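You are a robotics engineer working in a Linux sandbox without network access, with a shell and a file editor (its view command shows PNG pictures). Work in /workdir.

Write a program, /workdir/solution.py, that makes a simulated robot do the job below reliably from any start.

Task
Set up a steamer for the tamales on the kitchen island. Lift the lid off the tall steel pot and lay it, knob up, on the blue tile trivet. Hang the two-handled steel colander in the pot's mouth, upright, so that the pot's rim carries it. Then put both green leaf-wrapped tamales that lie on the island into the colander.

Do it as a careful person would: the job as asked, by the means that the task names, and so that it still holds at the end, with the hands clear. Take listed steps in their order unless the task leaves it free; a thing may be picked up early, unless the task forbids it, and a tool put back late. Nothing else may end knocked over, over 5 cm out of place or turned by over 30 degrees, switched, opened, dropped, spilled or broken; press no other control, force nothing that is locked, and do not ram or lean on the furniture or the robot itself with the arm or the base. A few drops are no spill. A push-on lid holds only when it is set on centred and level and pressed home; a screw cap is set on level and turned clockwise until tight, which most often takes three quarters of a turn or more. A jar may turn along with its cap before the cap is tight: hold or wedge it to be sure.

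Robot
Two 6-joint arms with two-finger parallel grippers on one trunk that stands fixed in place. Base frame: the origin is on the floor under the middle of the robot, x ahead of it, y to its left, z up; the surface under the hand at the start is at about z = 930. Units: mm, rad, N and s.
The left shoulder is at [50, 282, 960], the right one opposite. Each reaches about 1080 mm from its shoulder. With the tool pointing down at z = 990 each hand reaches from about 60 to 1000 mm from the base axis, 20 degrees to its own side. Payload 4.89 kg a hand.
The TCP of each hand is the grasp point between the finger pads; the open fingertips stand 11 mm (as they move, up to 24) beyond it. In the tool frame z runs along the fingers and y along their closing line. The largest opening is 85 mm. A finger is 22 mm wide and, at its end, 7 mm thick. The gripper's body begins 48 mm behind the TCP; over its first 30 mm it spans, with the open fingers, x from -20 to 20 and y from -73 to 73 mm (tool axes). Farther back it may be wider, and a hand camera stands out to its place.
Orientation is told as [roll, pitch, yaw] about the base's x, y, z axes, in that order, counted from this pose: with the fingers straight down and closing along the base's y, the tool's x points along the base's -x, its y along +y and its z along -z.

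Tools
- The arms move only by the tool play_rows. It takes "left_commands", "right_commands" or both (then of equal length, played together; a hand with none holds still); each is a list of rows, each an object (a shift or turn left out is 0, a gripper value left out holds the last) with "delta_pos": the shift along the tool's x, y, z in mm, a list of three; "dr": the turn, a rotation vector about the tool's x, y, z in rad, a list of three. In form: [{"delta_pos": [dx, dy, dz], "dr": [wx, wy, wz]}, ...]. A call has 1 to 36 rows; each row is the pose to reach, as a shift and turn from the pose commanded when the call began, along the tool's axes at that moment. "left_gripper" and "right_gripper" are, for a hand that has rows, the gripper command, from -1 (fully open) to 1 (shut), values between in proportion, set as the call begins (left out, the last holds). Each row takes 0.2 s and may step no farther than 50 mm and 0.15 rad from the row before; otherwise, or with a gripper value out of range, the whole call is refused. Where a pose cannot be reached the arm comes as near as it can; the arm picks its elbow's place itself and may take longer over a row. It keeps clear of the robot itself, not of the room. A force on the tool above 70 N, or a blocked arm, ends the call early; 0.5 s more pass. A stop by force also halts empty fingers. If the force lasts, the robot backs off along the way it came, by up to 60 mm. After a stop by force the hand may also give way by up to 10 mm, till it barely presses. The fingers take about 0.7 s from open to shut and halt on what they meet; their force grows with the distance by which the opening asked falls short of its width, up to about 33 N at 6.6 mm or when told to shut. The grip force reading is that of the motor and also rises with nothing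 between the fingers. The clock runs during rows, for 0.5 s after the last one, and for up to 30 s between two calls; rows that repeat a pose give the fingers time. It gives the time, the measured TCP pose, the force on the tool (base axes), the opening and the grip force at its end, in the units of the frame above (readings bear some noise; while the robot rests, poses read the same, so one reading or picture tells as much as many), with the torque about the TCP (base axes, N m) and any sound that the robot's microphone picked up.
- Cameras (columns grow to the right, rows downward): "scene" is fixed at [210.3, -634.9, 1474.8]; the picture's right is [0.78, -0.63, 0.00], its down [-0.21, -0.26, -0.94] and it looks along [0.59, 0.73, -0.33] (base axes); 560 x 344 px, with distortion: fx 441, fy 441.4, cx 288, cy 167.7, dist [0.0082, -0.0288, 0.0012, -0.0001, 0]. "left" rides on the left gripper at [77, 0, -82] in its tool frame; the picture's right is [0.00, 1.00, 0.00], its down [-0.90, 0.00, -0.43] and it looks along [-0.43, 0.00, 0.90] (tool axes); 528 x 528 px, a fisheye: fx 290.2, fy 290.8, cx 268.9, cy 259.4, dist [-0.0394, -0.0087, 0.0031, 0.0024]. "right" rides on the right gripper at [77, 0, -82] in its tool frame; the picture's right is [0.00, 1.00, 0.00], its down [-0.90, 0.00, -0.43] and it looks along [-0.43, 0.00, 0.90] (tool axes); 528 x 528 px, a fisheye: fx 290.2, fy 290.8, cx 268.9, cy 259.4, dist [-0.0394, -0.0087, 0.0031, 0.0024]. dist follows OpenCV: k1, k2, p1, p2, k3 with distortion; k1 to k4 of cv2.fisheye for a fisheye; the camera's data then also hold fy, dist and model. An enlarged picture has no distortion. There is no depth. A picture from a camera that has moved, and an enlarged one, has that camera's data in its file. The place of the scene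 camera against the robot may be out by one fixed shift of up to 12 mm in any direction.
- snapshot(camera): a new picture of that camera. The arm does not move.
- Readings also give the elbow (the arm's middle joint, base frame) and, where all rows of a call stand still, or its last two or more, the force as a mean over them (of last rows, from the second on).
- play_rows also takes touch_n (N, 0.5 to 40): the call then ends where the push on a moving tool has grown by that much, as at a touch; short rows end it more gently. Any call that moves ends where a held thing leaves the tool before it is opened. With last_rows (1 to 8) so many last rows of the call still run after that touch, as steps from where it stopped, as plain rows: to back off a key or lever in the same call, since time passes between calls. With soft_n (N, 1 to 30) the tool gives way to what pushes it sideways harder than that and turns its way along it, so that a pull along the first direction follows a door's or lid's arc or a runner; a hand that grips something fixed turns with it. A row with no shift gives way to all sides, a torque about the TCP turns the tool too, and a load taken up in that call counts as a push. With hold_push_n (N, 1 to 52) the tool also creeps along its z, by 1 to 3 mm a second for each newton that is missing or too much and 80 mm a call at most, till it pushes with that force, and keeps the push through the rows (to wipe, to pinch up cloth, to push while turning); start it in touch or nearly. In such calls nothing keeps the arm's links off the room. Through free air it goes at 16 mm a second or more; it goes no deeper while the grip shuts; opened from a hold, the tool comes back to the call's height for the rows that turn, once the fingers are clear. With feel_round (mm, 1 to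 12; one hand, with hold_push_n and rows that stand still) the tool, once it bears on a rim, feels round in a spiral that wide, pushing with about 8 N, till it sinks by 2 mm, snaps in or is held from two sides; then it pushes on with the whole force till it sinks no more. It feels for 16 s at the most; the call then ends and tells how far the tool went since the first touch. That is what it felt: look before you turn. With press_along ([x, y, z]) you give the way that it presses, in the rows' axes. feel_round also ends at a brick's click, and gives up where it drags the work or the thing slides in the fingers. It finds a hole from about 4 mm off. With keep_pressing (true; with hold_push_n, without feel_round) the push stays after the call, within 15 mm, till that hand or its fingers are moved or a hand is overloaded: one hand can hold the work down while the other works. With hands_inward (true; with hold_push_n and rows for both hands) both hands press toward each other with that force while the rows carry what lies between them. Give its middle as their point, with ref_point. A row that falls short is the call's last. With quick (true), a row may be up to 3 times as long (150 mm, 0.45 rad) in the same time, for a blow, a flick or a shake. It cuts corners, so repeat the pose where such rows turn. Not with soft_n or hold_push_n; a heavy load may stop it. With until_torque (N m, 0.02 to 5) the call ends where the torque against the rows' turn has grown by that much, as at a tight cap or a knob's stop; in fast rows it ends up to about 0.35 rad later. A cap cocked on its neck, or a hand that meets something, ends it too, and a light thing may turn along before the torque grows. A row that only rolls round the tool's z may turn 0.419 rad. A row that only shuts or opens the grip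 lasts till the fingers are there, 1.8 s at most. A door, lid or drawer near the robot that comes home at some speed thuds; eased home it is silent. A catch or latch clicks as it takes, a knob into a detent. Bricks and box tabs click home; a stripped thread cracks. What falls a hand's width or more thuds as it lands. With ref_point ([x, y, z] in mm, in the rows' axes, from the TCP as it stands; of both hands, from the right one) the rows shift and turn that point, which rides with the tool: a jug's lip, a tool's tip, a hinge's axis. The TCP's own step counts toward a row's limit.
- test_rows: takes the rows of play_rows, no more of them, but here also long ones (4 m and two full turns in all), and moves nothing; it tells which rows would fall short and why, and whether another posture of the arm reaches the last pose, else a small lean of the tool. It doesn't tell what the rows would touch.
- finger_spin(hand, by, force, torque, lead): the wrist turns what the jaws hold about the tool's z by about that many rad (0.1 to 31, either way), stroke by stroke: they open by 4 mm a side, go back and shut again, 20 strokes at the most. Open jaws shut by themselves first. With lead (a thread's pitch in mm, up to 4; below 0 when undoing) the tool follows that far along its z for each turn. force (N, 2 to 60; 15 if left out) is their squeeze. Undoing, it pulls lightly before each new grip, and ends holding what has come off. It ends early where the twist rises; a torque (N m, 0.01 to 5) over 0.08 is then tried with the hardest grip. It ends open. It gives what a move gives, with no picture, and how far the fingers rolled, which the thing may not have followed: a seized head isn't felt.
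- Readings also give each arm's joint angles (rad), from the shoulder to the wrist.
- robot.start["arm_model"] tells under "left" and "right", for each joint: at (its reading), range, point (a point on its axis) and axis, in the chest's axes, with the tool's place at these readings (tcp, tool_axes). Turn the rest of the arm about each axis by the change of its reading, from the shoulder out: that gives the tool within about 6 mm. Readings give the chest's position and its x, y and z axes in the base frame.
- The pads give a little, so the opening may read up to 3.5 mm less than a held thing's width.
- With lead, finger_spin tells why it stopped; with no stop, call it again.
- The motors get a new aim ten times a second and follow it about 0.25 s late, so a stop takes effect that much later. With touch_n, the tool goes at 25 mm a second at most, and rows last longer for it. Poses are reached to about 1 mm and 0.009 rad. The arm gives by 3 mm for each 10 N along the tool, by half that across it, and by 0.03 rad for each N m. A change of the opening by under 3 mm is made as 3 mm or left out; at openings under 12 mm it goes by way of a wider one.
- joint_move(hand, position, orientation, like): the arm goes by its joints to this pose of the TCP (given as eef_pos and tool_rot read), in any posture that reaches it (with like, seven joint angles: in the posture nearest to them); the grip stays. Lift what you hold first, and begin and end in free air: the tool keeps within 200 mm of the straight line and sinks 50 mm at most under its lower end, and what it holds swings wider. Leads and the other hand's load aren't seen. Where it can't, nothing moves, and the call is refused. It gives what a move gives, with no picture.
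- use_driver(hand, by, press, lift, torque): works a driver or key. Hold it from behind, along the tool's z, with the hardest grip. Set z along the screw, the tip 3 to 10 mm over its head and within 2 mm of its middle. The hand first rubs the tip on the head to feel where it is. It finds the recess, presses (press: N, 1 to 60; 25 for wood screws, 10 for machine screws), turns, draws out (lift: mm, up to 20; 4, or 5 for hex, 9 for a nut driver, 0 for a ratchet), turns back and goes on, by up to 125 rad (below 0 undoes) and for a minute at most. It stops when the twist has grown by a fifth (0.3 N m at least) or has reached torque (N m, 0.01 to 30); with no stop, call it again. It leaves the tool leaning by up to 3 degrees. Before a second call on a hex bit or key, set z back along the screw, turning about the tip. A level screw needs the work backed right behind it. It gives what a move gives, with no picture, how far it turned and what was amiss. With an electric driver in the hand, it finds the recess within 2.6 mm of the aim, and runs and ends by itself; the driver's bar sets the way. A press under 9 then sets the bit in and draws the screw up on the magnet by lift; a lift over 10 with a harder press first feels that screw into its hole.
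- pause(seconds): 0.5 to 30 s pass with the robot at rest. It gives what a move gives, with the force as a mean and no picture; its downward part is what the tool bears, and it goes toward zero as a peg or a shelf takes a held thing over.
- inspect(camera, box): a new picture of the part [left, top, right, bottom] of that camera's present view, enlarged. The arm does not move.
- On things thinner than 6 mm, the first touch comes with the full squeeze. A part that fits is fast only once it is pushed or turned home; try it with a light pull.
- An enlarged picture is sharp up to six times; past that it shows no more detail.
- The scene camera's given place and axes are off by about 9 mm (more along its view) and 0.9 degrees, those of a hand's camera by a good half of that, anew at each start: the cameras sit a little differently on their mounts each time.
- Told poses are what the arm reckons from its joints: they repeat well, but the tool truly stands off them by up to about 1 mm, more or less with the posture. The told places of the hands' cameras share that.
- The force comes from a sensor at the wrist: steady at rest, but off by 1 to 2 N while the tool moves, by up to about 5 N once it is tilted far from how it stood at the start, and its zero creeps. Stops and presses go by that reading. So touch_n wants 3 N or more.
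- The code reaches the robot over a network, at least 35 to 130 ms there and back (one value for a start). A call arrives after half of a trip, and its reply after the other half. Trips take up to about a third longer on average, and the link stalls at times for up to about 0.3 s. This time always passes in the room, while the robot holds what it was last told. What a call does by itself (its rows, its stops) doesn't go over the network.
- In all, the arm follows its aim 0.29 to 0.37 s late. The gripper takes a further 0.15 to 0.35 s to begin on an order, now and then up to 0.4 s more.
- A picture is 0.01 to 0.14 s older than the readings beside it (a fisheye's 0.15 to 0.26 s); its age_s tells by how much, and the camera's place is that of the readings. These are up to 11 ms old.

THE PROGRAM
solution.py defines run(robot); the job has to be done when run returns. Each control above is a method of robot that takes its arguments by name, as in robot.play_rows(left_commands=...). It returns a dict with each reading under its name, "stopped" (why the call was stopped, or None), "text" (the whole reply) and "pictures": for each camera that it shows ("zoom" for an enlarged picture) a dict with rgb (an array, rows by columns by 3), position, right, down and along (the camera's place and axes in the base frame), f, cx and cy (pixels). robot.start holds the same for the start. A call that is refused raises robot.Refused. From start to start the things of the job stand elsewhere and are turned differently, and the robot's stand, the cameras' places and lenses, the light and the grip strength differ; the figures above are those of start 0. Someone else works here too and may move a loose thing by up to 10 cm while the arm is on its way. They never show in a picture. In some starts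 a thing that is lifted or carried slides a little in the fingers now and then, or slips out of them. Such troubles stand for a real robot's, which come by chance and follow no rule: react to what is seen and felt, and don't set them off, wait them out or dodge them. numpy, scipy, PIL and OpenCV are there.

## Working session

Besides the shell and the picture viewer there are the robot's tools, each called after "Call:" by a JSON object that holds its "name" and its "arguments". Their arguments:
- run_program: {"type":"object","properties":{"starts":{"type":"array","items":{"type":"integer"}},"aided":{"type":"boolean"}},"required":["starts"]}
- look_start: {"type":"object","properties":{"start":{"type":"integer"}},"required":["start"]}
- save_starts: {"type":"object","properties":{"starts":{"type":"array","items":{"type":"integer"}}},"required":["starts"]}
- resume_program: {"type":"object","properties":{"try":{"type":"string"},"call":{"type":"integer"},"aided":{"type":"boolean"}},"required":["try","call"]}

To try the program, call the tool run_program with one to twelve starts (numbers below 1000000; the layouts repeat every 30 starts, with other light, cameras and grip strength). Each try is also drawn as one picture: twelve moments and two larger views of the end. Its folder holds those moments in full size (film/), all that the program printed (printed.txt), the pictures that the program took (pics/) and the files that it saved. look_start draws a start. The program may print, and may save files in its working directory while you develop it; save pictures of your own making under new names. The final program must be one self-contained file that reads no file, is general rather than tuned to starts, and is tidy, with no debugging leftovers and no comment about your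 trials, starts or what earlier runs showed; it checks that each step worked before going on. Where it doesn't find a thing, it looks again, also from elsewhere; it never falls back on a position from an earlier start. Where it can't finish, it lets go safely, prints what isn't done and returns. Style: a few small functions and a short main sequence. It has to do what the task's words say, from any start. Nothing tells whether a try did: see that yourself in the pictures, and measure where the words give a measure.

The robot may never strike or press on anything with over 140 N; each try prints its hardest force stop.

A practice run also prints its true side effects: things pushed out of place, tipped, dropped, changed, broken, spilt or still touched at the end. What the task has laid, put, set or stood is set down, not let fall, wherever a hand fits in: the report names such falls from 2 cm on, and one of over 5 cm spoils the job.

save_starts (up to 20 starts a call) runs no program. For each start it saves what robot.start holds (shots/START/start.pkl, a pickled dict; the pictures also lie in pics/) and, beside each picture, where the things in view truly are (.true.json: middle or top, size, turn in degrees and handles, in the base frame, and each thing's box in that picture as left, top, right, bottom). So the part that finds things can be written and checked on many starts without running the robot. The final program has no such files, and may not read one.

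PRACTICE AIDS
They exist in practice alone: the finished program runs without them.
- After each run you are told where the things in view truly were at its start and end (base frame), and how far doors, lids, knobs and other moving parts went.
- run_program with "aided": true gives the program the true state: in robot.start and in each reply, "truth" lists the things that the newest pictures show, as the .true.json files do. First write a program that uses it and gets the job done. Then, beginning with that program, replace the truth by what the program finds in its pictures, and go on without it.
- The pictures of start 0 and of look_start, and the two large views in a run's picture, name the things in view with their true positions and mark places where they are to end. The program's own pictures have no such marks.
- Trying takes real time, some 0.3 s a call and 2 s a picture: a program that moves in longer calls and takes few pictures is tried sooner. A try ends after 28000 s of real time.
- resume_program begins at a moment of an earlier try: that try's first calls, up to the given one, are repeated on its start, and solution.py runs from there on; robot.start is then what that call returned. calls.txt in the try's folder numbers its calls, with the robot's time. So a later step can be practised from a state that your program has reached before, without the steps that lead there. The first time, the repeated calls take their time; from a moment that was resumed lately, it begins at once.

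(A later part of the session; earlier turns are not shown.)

```bash
cd /workdir && cat dev/p_2plan.py dev/p_3move.py
```

```text
# ---------------------------------------------------------------- grips, resting places and plans

# Grips are tool poses in a thing's frame. Ways are a thing's poses from the way in to where it rests.
Grips = namedtuple("Grips", "at axes cost")
Ways = namedtuple("Ways", "at axes cost")
Plan = namedtuple("Plan", "score hand thing take put")
# Openings to go in with, to ask for in turn and to let go with; the widths that a good grip reads;
# how far above its place a touch still counts as setting the thing down.
Handling = namedtuple("Handling", "enter squeeze release widths short")
HANDLING = {"lid": Handling(75.0, [0.0], 62.0, (30, 42), 20.0),
            "colander": Handling(44.0, [0.0], 34.0, (2, 12), 14.0),
            "tamal": Handling(OPEN, [63.5, 60.4], 80.0, (58, 74), 40.0)}


def hoop(radius, z, size, n=16):
    return np.c_[radius * heading(np.arange(n) * 2 * np.pi / n) + z * UP, np.full(n, size)]


LOAD = {"lid": hoop(102, -39, 9),
        "colander": np.vstack([hoop(140, -6, 10), hoop(88, -52, 14), hoop(52, -117, 8)]),
        "tamal": np.array([(x, y, 0, 14) for x in (-51, 0, 51) for y in (-21, 21)], float)}


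def lid_grips():
    toward, lean = grid(degrees(0, 350, 10), degrees(30, 72, 6))
    axes = leaning(toward, lean)
    return Grips(1.5 * UP - 8 * axes[..., 2], axes, 5 * lean)


def colander_grips():
    """Across the wall, clear of the handles, so deep that the flange lies behind the pads."""
    toward, spin, skew = grid(np.r_[degrees(40, 140, 10), degrees(220, 320, 10)], [-np.pi / 2, np.pi / 2],
                              degrees(0, 20, 10))
    axes = leaning(toward, np.radians(16), spin) @ euler("Y", -skew)
    return Grips(20 * axes[..., 2] - 113 * heading(toward) - UP, axes, 25 * skew)


def tamal_grips():
    """Across the middle, with the fingertips just off the table; a little askew where the arm needs that."""
    lean, skew, roll = grid(degrees(-10, 62, 6), degrees(-8, 8, 4), degrees(-4, 4, 4))
    axes = euler("ZX", skew, roll) @ leaning(0, lean)
    high = fingertip(64) * np.cos(lean) + 11 * np.abs(np.sin(lean)) + 42 * np.abs(np.sin(roll)) - 11
    back = np.minimum(high / np.cos(lean), 10)[:, None] * axes[..., 2] * [1, 1, 0]
    return Grips(high[:, None] * UP - back, axes, 70 * np.abs(roll) + 50 * np.abs(skew) + 3 * np.abs(lean - 0.3))


GRIPS = {"lid": lid_grips(), "colander": colander_grips(), "tamal": tamal_grips()}
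ENOUGH = 12.0
WAY_IN = np.array([1.0, 0.65, 0.3, 0.0])


def ways_to(at, axes, entry, cost, tip=0.0):
    """Straight ways from `at + entry` to `at`; `tip` is a rotation vector that the thing loses on the way."""
    tips = WAY_IN[:, None] * (tip + np.zeros_like(entry))[:, None]
    tipped = Rotation.from_rotvec(tips.reshape(-1, 3)).as_matrix().reshape(tips.shape + (3,))
    return Ways(np.reshape(at, (-1, 1, 3)) + WAY_IN[:, None] * entry[:, None], tipped @ axes[:, None], cost)


def onto(at, yaws):
    return ways_to(at, euler("Z", yaws), np.tile(50 * UP, (len(yaws), 1)), np.zeros(len(yaws)))


def onto_trivet(trivet):
    return onto(trivet.at + STANDS["lid"] * UP, degrees(0, 350, 10))


def into_pot(pot):
    """Straight down; or, where the pot is far, from nearer by and foot first."""
    spin, back, cant = grid(degrees(0, 350, 10), [0, 25, 50], degrees(0, 4, 4))
    entry = (110 - 0.1 * back)[:, None] * UP - back[:, None] * [1, 0, 0]
    return ways_to(pot.at + COLANDER_OVER_POT * UP, euler("YZ", -cant, spin), entry, 0.08 * back + 90 * cant,
                   np.radians(0.3 * back)[:, None] * [0, -1, 0])


def into_colander(colander, inside):
    """Onto the bowl's floor or the tamal that lies there; a little short of that where the arm can't get so deep."""
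    spin, slope, bank, short, ahead, back = grid(degrees(-75, 75, 15), degrees(-20, 30, 10), degrees(-20, 20, 10),
                                                 np.arange(0, 37, 6), [-30, -15, 0, 10], [0, 40, 55, 70])
    depth = 72 - 26 * inside - short
    at = colander.at - depth[:, None] * UP + ahead[:, None] * heading(spin)
    entry = (depth + 38)[:, None] * UP - back[:, None] * heading(spin)
    cost = 0.7 * short + 15 * np.abs(slope) + 20 * np.abs(bank) + 0.4 * np.abs(ahead) + 0.05 * back
    return ways_to(at, euler("ZYX", spin, slope, bank), entry, cost)


def paths(p, R, shifts):
    """Poses shifted step by step, with the steps along the last axis."""
    p = np.stack([p + shift for shift in shifts], -2)
    return p, np.broadcast_to(R[..., None, :, :], p.shape + (3,)).copy()


def take_paths(thing, grips):
    """The tool's stand-off, grip and first lift."""
    p, R = thing.at + apply(thing.axes, grips.at), thing.axes @ grips.axes
    return paths(p, R, [15 * UP - 55 * R[..., 2], 0, 30 * UP - [10, 0, 0]])


def put_paths(at, axes, grips):
    """The tool's poses for each grip along each way, and last the pose that it draws back to."""
    p, R = at + apply(axes, grips.at[:, None, None]), axes @ grips.axes[:, None, None]
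    out = p[..., -1:, :] - 65 * R[..., -1:, :, 2] - [8, 0, 0]
    return np.concatenate([p, out], -2), np.concatenate([R, R[..., -1:, :, :]], -3)


def plan_move(hand, thing, grips, ways, things):
    """The best plan for one hand to take a thing by one of the grips and set it down by one of the ways.

    A single grip is one that the hand has already.
    """
    handling, held = HANDLING[thing.kind], len(grips.cost) == 1
    take = take_paths(thing, grips)
    joints = joints_for(hand, *take)[0]
    waiting = arm_balls(OTHER[hand], joints_for(OTHER[hand], *lookout(OTHER[hand]))[0])
    free = np.minimum(room(hand, *take, handling.enter, things), apart(arm_balls(hand, joints), waiting).min(-1))
    free = np.full(1, ENOUGH) if held else np.minimum(free, ENOUGH)
    keep = np.argsort(grips.cost - free)[:30]
    keep = keep[free[keep] > 0]
    grips, plan = Grips(*(v[keep] for v in grips)), Plan(-np.inf, hand, thing, None, None)
    sample = np.unique(np.geomspace(1, len(ways.cost), 10 ** 6 if held else 20000).astype(int)) - 1
    for some in np.array_split(np.argsort(ways.cost)[sample], len(sample) // 150 + 1):
        at, axes, cost = (v[some] for v in ways)
        if not len(keep) or plan.score > (free[keep] - grips.cost).max() - cost[0] - 1:
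            break
        p, R = put_paths(at, axes, grips)
        margin = np.minimum(free[keep, None], room(hand, p, R, handling.release, things))
        margin = np.minimum(margin, clearance(placed(LOAD[thing.kind], at[:, :2], axes[:, :2]), things).min(-1))
        swing = np.abs(joints_for(hand, p[:, :, 0], R[:, :, 0])[0] - joints[keep, None, -1]).max(-1)
        score = margin - grips.cost[:, None] - cost - swing - 8 * np.maximum(swing - (0 if held else 2), 0)
        score[margin <= 0] = -np.inf
        g, k = np.unravel_index(score.argmax(), score.shape)
        if score[g, k] > plan.score:
            plan = Plan(score[g, k], hand, thing, list(zip(take[0][keep[g]], take[1][keep[g]])), list(zip(p[g, k], R[g, k])))
    return plan


def either_way(thing):
    return [thing, thing._replace(axes=thing.axes * [-1, -1, 1])] if thing.kind == "tamal" else [thing]


def best_plan(thing, ways, things, setbacks):
    """The best plan of either hand. After setbacks other grips get a chance, and so does the other hand."""
    grips, tries = GRIPS[thing.kind], sum(setbacks.values())
    grips = grips._replace(cost=grips.cost + 3 * tries * np.random.default_rng(tries).random(len(grips.cost)))
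    plans = (plan_move(hand, end, grips, ways, things) for hand in SIDE for end in either_way(thing))
    return max(plans, key=lambda plan: plan.score - 5 * setbacks[plan.hand] ** 2)


def plan_turning(tamal, things):
    """A hand and a path for its shut fingers that push a tamal round by one end, to where it is easier to grip."""
    options = []
    for start, side, turn in zip(*grid(yaw(tamal) + np.array([0, np.pi]), [-1, 1], degrees(20, 80, 15))):
        pivot, sweep = tamal.at - 80 * heading(start), start + side * np.linspace(0.22, -turn, 8)
        after = Thing("tamal", pivot + 80 * heading(sweep[-1]), euler("Z", sweep[-1]))
        if after.at[1] < min(tamal.at[1], -230) or clearance(placed(LOAD["tamal"], after.at, after.axes), things) < 15:
            continue
        tips = pivot + 130 * heading(sweep) + 46 * side * heading(sweep + np.pi / 2)
        tips = np.vstack([tips[0] + 45 * UP, tips, tips[-2] + 45 * UP])
        for hand in SIDE:
            toward, lean = grid(reach_heading(hand, tamal.at) + degrees(-40, 40, 10), degrees(18, 60, 6))
            R = np.repeat(leaning(toward, lean)[:, None], len(tips), 1)
            p = tips - fingertip(0) * R[..., 2] + (11 * np.sin(lean) - 10)[:, None, None] * UP
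            margin = np.minimum(room(hand, p, R, 0.0, things), ENOUGH)
            k = np.argmax(margin - lean)
            if margin[k] > 0:
                ease = max(room(hand, *take_paths(end, GRIPS["tamal"]), OPEN, things).max() for end in either_way(after))
                options.append((min(ease, 30) + 0.3 * margin[k] - 5 * turn - 15 * lean[k], hand, list(zip(p[k], R[k]))))
    if not options:
        raise Stuck("no arm reaches the tamal")
    return max(options, key=lambda option: option[0])[1:]


def route(hand, start, goal, riding, things, other_arm):
    """Poses along a path through the joints that arches over the things, and swerves where that isn't enough."""
    a, b = joints_for(hand, *start)[0], joints_for(hand, *goal)[0]
    arch = np.stack(grid(*[[0, 0.06, 0.13, 0.22, 0.33, 0.46]] * 2))[..., None] * [0, -1, 0, -1, 0, 0]
    chance = np.random.default_rng(0)
    best, least = None, np.inf
    for swerve in np.r_[0, np.repeat([0.08, 0.16, 0.3], 4)]:
        out, back = arch + swerve * chance.normal(size=arch.shape)
        corners = np.broadcast_arrays(a, a + out, b + back, b)
        q = np.concatenate([np.linspace(u, v, n, axis=1) for u, v, n in zip(corners, corners[1:], (12, 40, 12))], 1)
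        p, R, _ = posture(hand, q)
        balls = np.concatenate([arm_balls(hand, q), placed(riding, p, R)], -2)
        free = np.minimum(clearance(balls, things), (balls[..., 2] - balls[..., 3]).min(-1) - TABLE)
        free = np.minimum(free, apart(balls, other_arm))
        cost = (np.maximum(55 - free, 0) ** 2).mean(-1) + 100 * (np.linalg.norm(out, axis=-1) + np.linalg.norm(back, axis=-1))
        ends = min(free[0, 0], free[0, -1])
        cost += 200 * np.maximum(min(ends, 15) - free.min(-1), 0)
        cost[(free.min(-1) < min(4, ends - 2)) | ((q < LOW) | (q > HIGH)).any((1, 2))] = np.inf
        if cost.min() < least:
            best, least = list(zip(p[cost.argmin()], R[cost.argmin()])), cost.min()
        if least < 1200:
            break
    if best is None:
        raise Stuck(f"no free way for the {hand} arm")
    return best


# ---------------------------------------------------------------- moving the arms

def turn_between(a, b):
    return Rotation.from_matrix(b @ a.T).as_rotvec()


def pace(poses, mm):
    """Evenly spaced poses along a path, at most `mm` apart (and turning in proportion)."""
    turns = [turn_between(a[1], b[1]) for a, b in zip(poses, poses[1:])]
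    steps = [max(np.linalg.norm(b[0] - a[0]) / mm, np.linalg.norm(turn) / min(0.13, mm / 250), 1e-6)
             for a, b, turn in zip(poses, poses[1:], turns)]
    marks = np.r_[0, np.cumsum(steps)]
    paced = []
    for s in np.interp(np.linspace(0, marks[-1], int(marks[-1]) + 2)[1:], marks, np.arange(len(marks))):
        k = min(int(s), len(turns) - 1)
        paced.append((poses[k][0] + (s - k) * (poses[k + 1][0] - poses[k][0]),
                      Rotation.from_rotvec((s - k) * turns[k]).as_matrix() @ poses[k][1]))
    return paced


class Arm:
    """One arm, with its latest readings and what it holds."""

    def __init__(self, robot, hand):
        self.robot, self.hand, self.readings = robot, hand, robot.start
        self.load, self.asked = None, OPEN

    def read(self, name):
        return self.readings[f"{self.hand}_{name}"]

    def pose(self):
        return np.array(self.read("eef_pos"), float), Rotation.from_euler("xyz", self.read("tool_rot")).as_matrix() @ DOWN

    def balls(self):
        arm = arm_balls(self.hand, joints_for(self.hand, *self.pose())[0])
        return np.vstack([arm, placed(finger_balls(self.read("width")), *self.pose())])

    def play(self, poses, opening=None, **options):
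        """Play the poses as rows; returns why that was stopped, or None."""
        if opening is not None:
            self.asked = opening
            options[f"{self.hand}_gripper"] = 1 - 2 * opening / OPEN
        for first in range(0, len(poses), 36):
            p, R = self.pose()
            rows = [{"delta_pos": ((at - p) @ R).tolist(), "dr": (turn_between(R, axes) @ R).tolist()}
                    for at, axes in poses[first:first + 36]]
            try:
                self.readings = self.robot.play_rows(**{f"{self.hand}_commands": rows}, **options)
            except self.robot.Refused as refusal:
                return f"refused ({refusal})"
            if self.readings["stopped"]:
                return self.readings["stopped"]
        return None

    def follow(self, poses, mm=40.0, opening=None, **options):
        return self.play(pace([self.pose()] + list(poses), mm), opening, **options)

    def go(self, poses, mm=40.0, opening=None, **options):
        """Follow a path that has to be free."""
        stopped = self.follow(poses, mm, opening, **options)
        if stopped or np.linalg.norm(self.pose()[0] - poses[-1][0]) > 10:
            raise Stuck(f"The {self.hand} arm did not get there: {stopped or 'it fell short'}")

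    def grip(self, opening):
        """Set the fingers and wait till they stand still."""
        self.play([self.pose()] * 4, opening)
        for _ in range(5):
            before = self.read("width")
            self.play([self.pose()])
            if abs(self.read("width") - before) < 0.5:
                break

    def squeeze(self, kind):
        """Shut the fingers step by step, no harder than the thing needs."""
        for opening in HANDLING[kind].squeeze:
            if opening < self.asked and self.read("finger_force") < 5:
                self.grip(opening)

    def release(self, kind):
        self.grip(max(self.asked, HANDLING[kind].release))
        self.load = None

    def take_over(self, thing):
        """Note that a thing with this pose rides with the tool."""
        p, R = self.pose()
        self.load = Thing(thing.kind, (thing.at - p) @ R, R.T @ thing.axes)

    def carried(self):
        p, R = self.pose()
        return Thing(self.load.kind, p + R @ self.load.at, R @ self.load.axes)

    def grip_on_load(self):
        return Grips(-(self.load.at @ self.load.axes)[None], self.load.axes.T[None], np.zeros(1))

    def holds(self, kind):
        least, most = HANDLING[kind].widths
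        return least <= self.read("width") <= most and self.read("finger_force") > 1.5
```

```bash
cd /workdir && cat dev/p_5job.py dev/shim.py
```

```text
# ---------------------------------------------------------------- keeping track of things

class Job:
    """The arms, their cameras and what is known of the things on the island."""

    def __init__(self, robot):
        self.robot = robot
        self.arms = {hand: Arm(robot, hand) for hand in SIDE}
        self.errors = {hand: np.zeros(6) for hand in SIDE}
        self.things, self.laid_in, self.setbacks = {}, 0, Counter()

    def others(self, name=None):
        return [thing for key, thing in self.things.items() if key != name]

    def travel(self, arm, goal, opening=None, name=None):
        """Bring a hand, and the thing `name` in it, through free air to a pose."""
        riding = finger_balls(max(arm.read("width"), opening or 0))
        if name:
            riding = np.vstack([riding, placed(LOAD[arm.load.kind], arm.load.at, arm.load.axes)])
        path = route(arm.hand, arm.pose(), goal, riding, self.others(name), self.arms[OTHER[arm.hand]].balls())
        arm.go(path, 28 if name else 45, opening)

    def park(self, arm):
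        if np.linalg.norm(arm.pose()[0] - lookout(arm.hand)[0]) > 10:
            self.travel(arm, lookout(arm.hand), OPEN)

    def snap(self, hand):
        """A hand camera's picture, once the arm is at rest."""
        self.arms[hand].readings = self.robot.pause(seconds=0.5)
        return self.robot.snapshot(camera=hand)["pictures"][hand]

    def look(self, *hands):
        balls = np.vstack([arm.balls() for arm in self.arms.values()])
        return [Sight(self.snap(hand), self.errors[hand], balls) for hand in hands]


def standing(kind):
    return TABLE + STANDS[kind]


def keep_or_find(sights, kind, known, heights):
    """A thing at about its known pose if it is seen there, else at the first of the heights at which it is found."""
    if known:
        known = fit(sights, known, 4, [0.04, 0.04, 0.02])
    found = [known] if known and is_seen(sights, known) else []
    for z in heights:
        found = found or find(sights, kind, z)
    return found[0] if found else None


def settle(sights, known, found):
    """Of a known pose and a newly found one, the known one stays unless the pictures clearly speak for the other."""
    return found if found and (not known or evidence(sights, found) > evidence(sights, known) + 0.23) else known


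def recognise(job, sights):
    """Bring what is known of the things up to date; tells whether all of them are accounted for."""
    old, new, rim = job.things, {}, standing("pot")
    new["colander"] = keep_or_find(sights, "colander", old.get("colander"), [standing("colander"), rim + COLANDER_OVER_POT])
    heights = [standing("lid") + 4, rim + LID_OVER_POT]
    if new["colander"] and new["colander"].at[2] > rim:
        heights = heights[:1]
    elif "pot" not in old:
        heights = heights[1:]
    new["lid"] = keep_or_find(sights, "lid", old.get("lid"), heights)
    covers = [thing for thing in new.values() if thing and thing.at[2] > rim]
    if covers:
        new["pot"] = Thing("pot", covers[0].at - (covers[0].at[2] - rim) * covers[0].axes[:, 2], np.eye(3))
    else:
        new["pot"] = next(iter(find(sights, "pot", rim, old["pot"].at if "pot" in old else None)), None)
    sights = [sight.past([thing for thing in new.values() if thing]) for sight in sights]
    for kind in ("trivet", "block"):
        new[kind] = settle(sights, old.get(kind), next(iter(find(sights, kind, standing(kind))), None))
    tamales = find(sights, "tamal", standing("tamal"))[:2]
    for k, tamal in enumerate(sorted(tamales, key=lambda thing: thing.at[0])):
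        known = [thing for thing in old.values() if thing.kind == "tamal" and gap(thing.at, tamal.at) < 40]
        new[f"tamal {k}"] = settle(sights, next(iter(known), None), tamal)
    job.things = {**{name: thing for name, thing in old.items() if thing.kind != "tamal"},
                  **{name: thing for name, thing in new.items() if thing}}
    job.laid_in = min(job.laid_in, 2 - len(tamales))
    return all(new[kind] for kind in ("pot", "lid", "colander", "trivet")) and len(tamales) + job.laid_in == 2


def survey(job):
    """Look over the island from the lookouts, and from elsewhere while something is missing."""
    for arm in job.arms.values():
        job.park(arm)
    sights = job.look(*SIDE)
    for x, hand in [(x, hand) for x in (720.0, 480.0) for hand in ("right", "left")]:
        if recognise(job, sights):
            return
        job.travel(job.arms[hand], (np.array([x, 180 * SIDE[hand], 1380]), leaning(-0.3 * SIDE[hand], x / 900)))
        sights += job.look(hand)
        job.park(job.arms[hand])
    recognise(job, sights)


def get_bearings(job):
    """Calibrate both hand cameras on the way to the lookouts."""
    for hand, arm in job.arms.items():
        job.travel(arm, (np.array([520.0, 260 * SIDE[hand], 1290]), leaning(0, 0, SIDE[hand] * np.pi / 2)))
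        pictures = [job.robot.start["pictures"][hand], job.snap(hand)]
        job.park(arm)
        job.errors[hand] = calibrate(pictures + [job.snap(hand)])


# ---------------------------------------------------------------- the steps

Step = namedtuple("Step", "words name target ways")


def look_closely(job, arm, name, expected, slack):
    """A thing's pose from a hand's camera close by; it has to lie within `slack` of where it is expected."""
    sights, kind = job.look(arm.hand), expected.kind
    found = [fit(sights, expected, [3, 3, 0], [0, 0, 0.04])] + find(sights, kind, expected.at[2], expected.at)
    found = [thing for thing in found if is_seen(sights, thing, True)]
    if not found:
        raise Stuck(f"The {kind} is not to be seen where it was")
    seen = job.things[name] = max(found, key=lambda thing: evidence(sights, thing) - 0.002 * gap(thing.at, expected.at))
    turn = (yaw(seen) - yaw(expected) + np.pi / 2) % np.pi - np.pi / 2 if kind == "tamal" else 0.0
    if gap(seen.at, expected.at) + 100 * abs(turn) > slack:
        raise Stuck(f"The {kind} is not where it was")
    return Thing(kind, seen.at, euler("Z", turn) @ expected.axes)


def take(job, name, plan):
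    """Go to a thing, look at it from close by, grip it and lift it."""
    arm, kind = job.arms[plan.hand], plan.thing.kind
    job.travel(arm, plan.take[0], HANDLING[kind].enter)
    seen = look_closely(job, arm, name, plan.thing, 30)
    spin = seen.axes @ plan.thing.axes.T
    off, grip, lifted = ((seen.at + spin @ (p - plan.thing.at), spin @ R) for p, R in plan.take)
    arm.go([off, (grip[0] + 0.6 * (off[0] - grip[0]), grip[1])], 15)
    arm.go([grip], 5, touch_n=6)
    look_closely(job, arm, name, seen, 15)
    arm.squeeze(kind)
    if not arm.holds(kind):
        raise Stuck(f"The grip on the {kind} reads {arm.read('width')} mm")
    arm.take_over(seen)
    arm.go([lifted], 8)
    arm.squeeze(kind)


def look_at_load(job, arm, target):
    """Check with both cameras how the thing sits in the hand, and where the thing `target` stands that is to bear it."""
    sights = job.look(*SIDE)
    held = arm.carried()
    if not arm.holds(held.kind):
        raise Stuck(f"The {held.kind} has slipped out")
    arm.take_over(settle(sights, held, fit(sights, held, [2, 2, 4], 0.04)))
    arm.squeeze(held.kind)
    if target:
        sights, known = [sight.past([arm.carried()]) for sight in sights], job.things[target]
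        near = known if target == "trivet" else fit(sights, known, [3, 3, 0], 0)
        job.things[target] = settle(sights, near, next(iter(find(sights, target, known.at[2], known.at)), None))


def put(job, arm, step, above):
    """Carry the held thing to a pose above its place, check on both from there, and set it down."""
    handling = HANDLING[arm.load.kind]
    for _ in range(4):
        job.travel(arm, above, name=step.name)
        look_at_load(job, arm, step.target)
        ways = step.ways()
        plan = plan_move(arm.hand, arm.carried(), arm.grip_on_load(), ways, job.others(step.name))
        if plan.put is None:
            break
        above, *way, (p, R), out = plan.put
        if np.linalg.norm(above[0] - arm.pose()[0]) < 40 and np.linalg.norm(turn_between(arm.pose()[1], above[1])) < 0.35:
            arm.go([above], 15)
            arm.follow(way + [(p - 5 * UP, R)], 5, touch_n=5)
            if arm.carried().at[2] < ways.at[:, -1, 2].min() + handling.short:
                job.things[step.name] = arm.carried()
                arm.release(arm.load.kind)
                return arm.go([out], 12)
            arm.go([above], 10)
    raise Stuck(f"The {arm.load.kind} does not go down there")


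def let_go(job, arm, name):
    """After trouble, put back what the hand still holds, open it and draw it back."""
    if arm.load and arm.holds(arm.load.kind):
        origin = job.things[name]
        back = Step("", name, None, lambda: onto(origin.at, yaw(origin) + degrees(-30, 30, 10)))
        plan = plan_move(arm.hand, arm.carried(), arm.grip_on_load(), back.ways(), job.others(name))
        with suppress(Stuck):
            if plan.put:
                return put(job, arm, back, plan.put[0])
    p, R = arm.pose()
    if arm.load and arm.holds(arm.load.kind):
        arm.follow([(p - (arm.carried().at[2] - standing(arm.load.kind)) * UP, R)], 5, touch_n=5)
    kind = job.things[name].kind
    if arm.load:
        del job.things[name]
    arm.release(kind)
    arm.follow([(arm.pose()[0] - 60 * R[..., 2], R)], 12)


def turn_round(job, name):
    """Push a tamal round that no hand can grip as it lies."""
    hand, (above, start, *sweep, away) = plan_turning(job.things[name], job.others(name))
    arm = job.arms[hand]
    job.travel(arm, above, 0.0)
    stopped = arm.follow([start], 5, touch_n=5) or arm.follow(sweep, 5, touch_n=8)
    p, R = arm.pose()
    arm.go([(p + 45 * UP, R) if stopped else away], 10)


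def stopover(job, step, score):
    """A step and its plan to a bare spot from which an arm gets the thing to its goal with a better score, or None."""
    thing, others = job.things[step.name], job.others(step.name)
    spots = np.stack(grid(np.arange(540, 720, 20.0), np.arange(-160, 240, 20.0), TABLE + 20, 0.0), -1)
    spot = spots[np.argmax(np.minimum(clearance(spots[:, None], others), 170) - 0.1 * np.hypot(*(spots[:, :2] - [600, 0]).T))]
    spot = np.r_[spot[:2], standing(thing.kind)]
    onward = max((plan_move(hand, Thing(thing.kind, spot, euler("Z", reach_heading(hand, spot))), GRIPS[thing.kind],
                            step.ways(), others) for hand in SIDE), key=lambda plan: plan.score)
    if onward.score > score + 8 and gap(spot, thing.at) > 40:
        turns = degrees(0, 350, 10)
        ways = onto(spot, yaw(onward.thing) + turns)._replace(cost=30 * np.abs(np.sin(turns)))
        plan = best_plan(thing, ways, others, job.setbacks)
        if plan.put:
            return Step("", step.name, None, lambda: ways), plan
    return None


def sees_tamal_inside(job, arm):
    """Whether a hand is over the colander and its camera shows leaf green in the bowl."""
    bowl, sight = job.things["colander"].at, job.look(arm.hand)[0]
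    green = read_off(sight.maps["green"], sight.pixels(bowl + ring(25, -55)[None])).mean()
    return gap(arm.pose()[0], bowl) < 170 and green > 0.25


def attempt(job, step):
    """Try a step, or one that leads up to it; after trouble the hand is left empty."""
    if not {step.name, step.target} <= set(job.things):
        raise Stuck(f"Something is missing to {step.words}")
    thing = job.things[step.name]
    plan = best_plan(thing, step.ways(), job.others(step.name), job.setbacks)
    step, plan = (plan.score < 0 and stopover(job, step, plan.score)) or (step, plan)
    if not plan.put and thing.kind == "tamal":
        return turn_round(job, step.name)
    if not plan.put:
        raise Stuck(f"No arm can {step.words}")
    arm = job.arms[plan.hand]
    try:
        take(job, step.name, plan)
        put(job, arm, step, plan.put[0])
        job.setbacks.clear()
    except Stuck as trouble:
        print(f"{trouble}.")
        job.setbacks[arm.hand] += 1
        let_go(job, arm, step.name)
    if step.target == "colander" and sees_tamal_inside(job, arm):
        job.laid_in += 1


def rests_on(job, name, base, height, most_tilt):
    thing, base = job.things.get(name), job.things.get(base)
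    return thing and base and np.linalg.norm(thing.at - base.at - height * UP) < 20 and tilt(thing) < most_tilt


def steps_left(job):
    """What is still to do, in its order. After a setback the other tamal gets its turn."""
    steps, loose = [], sum(thing.kind == "tamal" for thing in job.things.values())
    if not rests_on(job, "lid", "trivet", STANDS["lid"], 0.15):
        steps.append(Step("lay the lid on the trivet", "lid", "trivet", lambda: onto_trivet(job.things["trivet"])))
    if not rests_on(job, "colander", "pot", COLANDER_OVER_POT, 0.14):
        steps.append(Step("hang the colander in the pot", "colander", "pot", lambda: into_pot(job.things["pot"])))
    tamal = f"tamal {sum(job.setbacks.values()) % max(loose, 1)}"
    return steps + [Step("put a tamal into the colander", tamal, "colander",
                         lambda: into_colander(job.things["colander"], job.laid_in))] * (2 - job.laid_in)


def run(robot):
    job = Job(robot)
    with suppress(Stuck):
        get_bearings(job)
    for rounds_left in range(20, -1, -1):
        try:
            survey(job)
            steps = steps_left(job)
            if not steps or not rounds_left or sum(job.setbacks.values()) > 6:
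                break
            attempt(job, steps[0])
        except Stuck as trouble:
            print(f"{trouble}.")
            job.setbacks["both"] += 1
    for step in steps_left(job):
        print("Not done:", step.words)


# ---- development shim
import pickle as _pk, time as _tm, builtins as _bi
_f=open('trace.txt','w')
def print(*a): _bi.print(*a,file=_f,flush=True); (not str(a[0]).startswith(('PLAN','  '))) and _bi.print(*a)
class _Spy:
    def __init__(s,robot):
        s.r=robot; s.start=robot.start; s.Refused=robot.Refused; s.last_truth=robot.start.get('truth',[]); s.tag='start'; s.log=[]; s.calls=[]; s.n=0; s.note(robot.start,'start',{})
    def note(s,r,name,kw):
        T=r.get('truth')
        if T is not None: s.last_truth=T
        if 'clock' in r: s.now={k:v for k,v in r.items() if k not in('pictures','truth','text','arm_model')}
        s.calls.append(dict(n=s.n,name=name,hand='left' if 'left_commands' in kw else 'right' if 'right_commands' in kw else None,kw={k:v for k,v in kw.items() if 'commands' not in k},truth=T,now=s.now,stopped=r.get('stopped'),fresh='clock' in r))
        if r.get('stopped'): print(f'    [{s.n}] stop',r['stopped'][:90])
        for cam,p in r['pictures'].items():
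            q={k:v for k,v in p.items() if k!='rgb'}; q['png']=cv2.imencode('.png',p['rgb'])[1]
            s.log.append(dict(n=s.n,tag=s.tag,cam=cam,pic=q,truth=T,now=s.now))
    def __getattr__(s,name):
        def call(**kw):
            s.n+=1
            r=getattr(s.r,name)(**kw); s.note(r,name,kw); return r
        return call
def _tagged(f,tag):
    def g(*a,**k):
        SPY.tag=tag(*a); return f(*a,**k)
    return g
survey=_tagged(survey,lambda *a:'survey'); get_bearings=_tagged(get_bearings,lambda *a:'cal')
look_closely=_tagged(look_closely,lambda *a:('close ' if a[4]>20 else 'at ')+a[3].kind); look_at_load=_tagged(look_at_load,lambda *a:'load '+a[1].load.kind)
def _err(t):
    k={'stock pot':('pot',86),'stock pot lid':('lid',21),'colander':('colander',62.5),'tile trivet':('trivet',4),'leaf-wrapped tamal':('tamal',0),'block of cheese':('block',0)}
    C=[np.array(x['centre'])+k[x['name']][1]*t.axes[:,2] for x in _recent() if k.get(x['name'],(0,))[0]==t.kind]
    return f"{t.kind}{np.round(t.at).astype(int).tolist()} t{np.degrees(tilt(t)):.0f} "+(f"e{np.round(min((t.at-c for c in C),key=np.linalg.norm)).astype(int).tolist()}" if C else '')
def _recent(): return [t for c in SPY.calls[-4:] for t in c['truth'] or []][::-1]
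def _after(f,show):
    def g(*a,**k):
        r=f(*a,**k); print(f'  [{SPY.n}]',show(r,*a)); return r
    return g
recognise=_after(recognise,lambda r,job,S:f'SURVEY {bool(r)} in={job.laid_in} '+' | '.join(_err(t)+f' {evidence(S,t):.2f}' for t in job.things.values()))
look_closely=_after(look_closely,lambda r,*a:'CLOSE '+_err(r))
look_at_load=_after(look_at_load,lambda r,job,arm,t:'LOAD '+_err(arm.carried())+(' -> '+_err(job.things[t]) if t else ''))
best_plan=_after(best_plan,lambda r,*a:f'PLAN {r.thing.kind} {r.hand} {r.score:.1f} {r.put and r.put[-2][0].round()}')
sees_tamal_inside=_after(_tagged(sees_tamal_inside,lambda *a:'inside'),lambda r,*a:f'INSIDE {r}')
calibrate=_after(calibrate,lambda r,*a:f'CAL {r[:3].round(1)} {np.degrees(r[3:]).round(2)}')
_run=run
def run(robot):
    global SPY
    SPY=spy=_Spy(robot); t0=_tm.process_time()
    try: _run(spy)
    finally:
        _pk.dump(spy.log,open('log.pkl','wb')); _pk.dump(spy.calls,open('calls.pkl','wb')); print('  cpu',round(_tm.process_time()-t0))
```

```bash
cd /workdir && cat dev/p_4see.py
```

```text
# ---------------------------------------------------------------- pictures

EDGE = 0.06
ISLAND = np.stack(grid(np.arange(360, 1130, 8.0), np.arange(-440, 620, 8.0), TABLE), -1)


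class View:
    """A hand camera's picture. `error` says how the camera truly sits: a shift and a turn in its own axes."""

    def __init__(self, picture, error):
        self.picture = picture
        axes = np.c_[picture["right"], picture["down"], picture["along"]]
        self.at = picture["position"] + axes @ error[:3]
        self.axes = axes @ Rotation.from_rotvec(error[3:]).as_matrix()
        self.lens = np.array([[picture["f"], 0, picture["cx"]], [0, picture["fy"], picture["cy"]], [0, 0, 1]])

    def pixels(self, points):
        x, y, z = ((points.reshape(-1, 3) - self.at) @ self.axes).T.astype(np.float32)
        off = np.sqrt(x * x + y * y) + 1e-6
        angle = np.minimum(np.arctan2(off, z), 1.6)
        scale = angle * np.polyval(np.r_[self.picture["dist"][::-1], 1].astype(np.float32), angle ** 2) / off
        (fx, _, cx), (_, fy, cy), _ = self.lens.astype(np.float32)
        return np.stack([cx + fx * scale * x, cy + fy * scale * y], -1).reshape(points.shape[:-1] + (2,))

    def on_table(self, pixels):
        rays = cv2.fisheye.undistortPoints(pixels[:, None].astype(float), self.lens, self.picture["dist"])[:, 0]
        rays = np.c_[rays, np.ones(len(rays))] @ self.axes.T
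        return self.at + rays * (TABLE - self.at[2]) / rays[:, 2:]


def read_off(sheet, pixels):
    flat = cv2.remap(sheet, pixels.reshape(len(pixels), -1, 2), None, cv2.INTER_LINEAR)
    return flat.reshape(pixels.shape[:-1] + sheet.shape[2:])


def same_grain(views):
    """The pixels at which two views show the same spots of the island's top."""
    x, y = np.meshgrid(np.arange(380, 1100, 1.5), np.arange(-400, 700, 1.5))
    top = np.dstack([x, y, np.full(x.shape, TABLE)])
    greys = [np.log(read_off(view.picture["rgb"].mean(-1, np.float32), view.pixels(top)) + 10) for view in views]
    a, b = (np.clip(cv2.GaussianBlur(grey, None, 1.5) - cv2.GaussianBlur(grey, None, 8), -0.2, 0.2) for grey in greys)
    spots = []
    for row, col in zip(*grid(*(np.arange(40, n - 40, 24) for n in x.shape))):
        match = cv2.matchTemplate(b[row - 40:row + 41, col - 40:col + 41], a[row - 20:row + 21, col - 20:col + 21],
                                  cv2.TM_CCOEFF_NORMED)
        _, peak, _, (u, v) = cv2.minMaxLoc(match)
        if 0.6 < peak < 1 and 0 < min(u, v) and max(u, v) < 40:
            spots.append((top[row, col], top[row + v - 20, col + u - 20]))
    return [view.pixels(np.reshape(spots, (-1, 2, 3))[:, k]) for k, view in enumerate(views)]


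def calibrate(pictures):
    """How a hand's camera truly sits: the error with which its pictures from several poses agree best."""
    usual = np.repeat([3.0, 0.005], 3)
    pairs = [(pair, same_grain([View(picture, np.zeros(6)) for picture in pair])) for pair in combinations(pictures, 2)]

    def misfit(error):
        gaps = [View(a, usual * error).on_table(u) - View(b, usual * error).on_table(v)
                for (a, b), (u, v) in pairs if len(u) > 20]
        return np.concatenate([error] + gaps, axis=None)

    return usual * least_squares(misfit, least_squares(misfit, np.zeros(6), loss="soft_l1").x, loss="cauchy").x


class Sight(View):
    """A view with maps of its edges and colours, and of where the robot's balls leave the room in the clear."""

    def __init__(self, picture, error, balls):
        super().__init__(picture, error)
        self.clear = np.zeros(picture["rgb"].shape[:2], np.float32)
        cv2.circle(self.clear, (round(picture["cx"]), round(picture["cy"])), round(1.04 * picture["f"]), 1, -1)
        for ball, (u, v) in zip(balls, self.pixels(balls[:, :3])):
            ray = ball[:3] - self.at
            if ray @ self.axes[:, 2] > ball[3]:
                size = 1.15 * picture["f"] * np.arcsin(ball[3] / np.linalg.norm(ray))
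                cv2.circle(self.clear, (round(u), round(v)), round(size), 0, -1)
        light = np.log(cv2.GaussianBlur(picture["rgb"].astype(np.float32), None, 0.7) + 8)
        slope = (cv2.Sobel(light, -1, 1, 0) + 1j * cv2.Sobel(light, -1, 0, 1)) / 8
        edge = (slope ** 2).mean(-1) / ((np.abs(slope) ** 2).mean(-1) + EDGE ** 2)
        top = self.pixels(ISLAND[None])
        r, g, b = np.moveaxis(light - np.median(read_off(light, top)[read_off(self.clear, top) > 0.5], 0), -1, 0)
        bright = np.maximum(g + 2 * (g - b) - 1.05, 1.5 * (light[..., 1] - np.log(185)))
        yellow = np.clip(5 * bright, 0, 1) * np.clip(10 * (g - b - 0.1), 0, 1)
        self.maps = {"edge": np.dstack([edge.real, edge.imag]), "yellow": yellow,
                     "green": np.clip(5 * np.minimum(g - b + 1.7 * (g - r) - 0.12, 2 * (g - b)), 0, 1) * (1 - yellow),
                     "blue": np.clip(6 * (b - r - 0.34), 0, 1)}

    def past(self, things):
        """The same sight without the parts that these things fill."""
        sight = copy(self)
        sight.clear = self.clear.copy()
        for thing in things:
            shell = np.concatenate([ring(radius, z) for radius, z in SECTIONS[thing.kind] if radius < 125])
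            cv2.fillConvexPoly(sight.clear, cv2.convexHull(self.pixels(thing.at + shell @ thing.axes.T).astype(np.int32)), 0)
        return sight

    def blurred(self, name, pixels):
        """A map, blurred; what is hidden shows no edge and may have any colour."""
        sheet = self.maps[name].copy()
        sheet[self.clear == 0] = 0 if name == "edge" else 0.3
        return cv2.GaussianBlur(sheet, None, pixels)


# ---------------------------------------------------------------- finding things

def ring(radius, z, n=40):
    return radius * heading(np.linspace(0, 2 * np.pi, n + 1)) + z * UP


def handles(root, bar, half, z):
    corners = np.array([(root, -half, z), (bar - 3, -half, z), (bar, -half / 2, z), (bar, half / 2, z),
                        (bar - 3, half, z), (root, half, z)])
    one = np.transpose([np.interp(np.linspace(0, 5, 11), range(6), v) for v in corners.T])
    return one, one * [-1, 1, 1]


def strokes(*lines):
    """Both ends of each short piece of some lines."""
    return np.concatenate([np.stack([line[:-1], line[1:]], 1) for line in lines])


def patch(x, y):
    """Pairs of points, inside and outside of a rectangle's sides."""
    steps = list(zip(*grid(np.linspace(-0.8, 0.8, 5), [1.5, 6.0, 16.0], [-1, 1])))
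    return np.array([[(a * x, s * (y - d), 0), (a * x, s * (y + d), 0)] for a, d, s in steps]
                    + [[(s * (x - d), a * y, 0), (s * (x + d), a * y, 0)] for a, d, s in steps])


# The map in which a thing shows, its outline, and the least likeness at which it counts as seen.
LOOKS = {"pot": ("edge", strokes(ring(103, -5), ring(107, 0)), 0.3),
         "lid": ("edge", strokes(ring(110.5, -42.5, 64), ring(18, 0, 28)), 0.3),
         "colander": ("edge", strokes(ring(112, -5.5), ring(119, -1), ring(58, -105, 20), *handles(122, 147, 31, -4)), 0.3),
         "tamal": ("green", patch(64, 35), 0.35),
         "trivet": ("blue", patch(85, 85), 0.35),
         "block": ("yellow", patch(52, 33), 0.25)}


def likeness(sights, kind, at, axes, blur=0.7):
    """How well each sight shows a thing's edges or colour at each of these poses, from 0 to about 1."""
    name, pairs, _ = LOOKS[kind]
    points = at[:, None, None] + (pairs.reshape(-1, 3) @ np.swapaxes(axes, -1, -2)).reshape(-1, len(pairs), 2, 3)
    scores = []
    for sight in sights:
        sheet = sight.blurred(name, blur * sight.lens[0, 0] / np.linalg.norm(at.mean(0) - sight.at))
        pixels = sight.pixels(points)
        if name == "edge":
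            u, v = np.moveaxis(pixels[:, :, 1] - pixels[:, :, 0], -1, 0)
            edge = read_off(sheet, (pixels[:, :, 1] + pixels[:, :, 0]) / 2)
            scores.append(((edge[..., 0] * (v * v - u * u) - edge[..., 1] * 2 * u * v) / (u * u + v * v + 1e-6)).mean(-1))
        else:
            scores.append(-np.diff(read_off(sheet, pixels)).mean((-1, -2)))
    return np.array(scores)


def evidence(sights, thing):
    """How surely a thing is at its pose: its likeness over the parts that are in the clear."""
    points = (thing.at + LOOKS[thing.kind][1] @ thing.axes.T)[None]
    clear = np.array([read_off(sight.clear, sight.pixels(points)).mean() for sight in sights])
    scores = likeness(sights, thing.kind, thing.at[None], thing.axes[None])[:, 0]
    return scores.sum() / max(clear.sum(), 0.6)


def is_seen(sights, thing, expected=False):
    """Whether the pictures show a thing; less will do where it is expected."""
    return evidence(sights, thing) > LOOKS[thing.kind][2] * (0.65 if expected else 1)


def fit(sights, thing, shift, turn):
    """A thing's pose, refined by a narrowing search from a doubt in each of its shifts and turns."""
    chance, doubt = np.random.default_rng(0), np.r_[shift * np.ones(3), turn * np.ones(3)]
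    mean, spread = np.zeros(6), np.eye(6)
    for blur in np.geomspace(1 + 0.4 * doubt[0], 0.7, 12):
        tries = chance.multivariate_normal(mean, spread, 300)
        turns = Rotation.from_rotvec(tries[:, 3:] * doubt[3:]).as_matrix()
        scores = likeness(sights, thing.kind, thing.at + tries[:, :3] * doubt[:3], turns @ thing.axes, blur).sum(0)
        best = tries[np.argsort(0.002 * dot(tries, tries) - scores)[:30]]
        mean, spread = best.mean(0), 1.1 * np.cov(best.T) + 0.15 * spread
    return Thing(thing.kind, thing.at + mean[:3] * doubt[:3], Rotation.from_rotvec(mean[3:] * doubt[3:]).as_matrix() @ thing.axes)


def best_yaw(sights, thing):
    axes = thing.axes @ euler("Z", degrees(-90, 87, 3))
    return thing._replace(axes=axes[likeness(sights, thing.kind, np.tile(thing.at, (len(axes), 1)), axes, 2.0).sum(0).argmax()])


def find(sights, kind, z, near=None):
    """All level things of a kind at a height, the surest first; on the whole island, or near a place."""
    name = LOOKS[kind][0]
    places = ISLAND + (z - TABLE) * UP
    if near is not None:
        places = places[np.hypot(*(places - near)[:, :2].T) < 130]
    if name != "edge":
        places = places[np.max([read_off(s.maps[name] * s.clear, s.pixels(places[None]))[0] for s in sights], 0) > 0.4]
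    if not len(places):
        return []
    yaws = euler("Z", [0.0] if name == "edge" else degrees(0, 165, 15))
    scores = np.array([likeness(sights, kind, places, axes[None], 4.0).sum(0) for axes in yaws])
    found, least = [], 0.4 * scores.max()
    while scores.max() > least and len(found) < 3:
        k, n = np.unravel_index(scores.argmax(), scores.shape)
        thing = fit(sights, Thing(kind, places[n], yaws[k]), [6, 6, 0], [0, 0, 0.12])
        found.append(fit(sights, best_yaw(sights, thing), [2, 2, 0], [0, 0, 0.04]))
        scores[:, np.linalg.norm(places - places[n], axis=-1) < 70] = 0
    found = [thing for thing in found if is_seen(sights, thing, near is not None)]
    found.sort(key=lambda thing: -evidence(sights, thing))
    return [thing for k, thing in enumerate(found) if all(gap(thing.at, surer.at) > 65 for surer in found[:k])]
```

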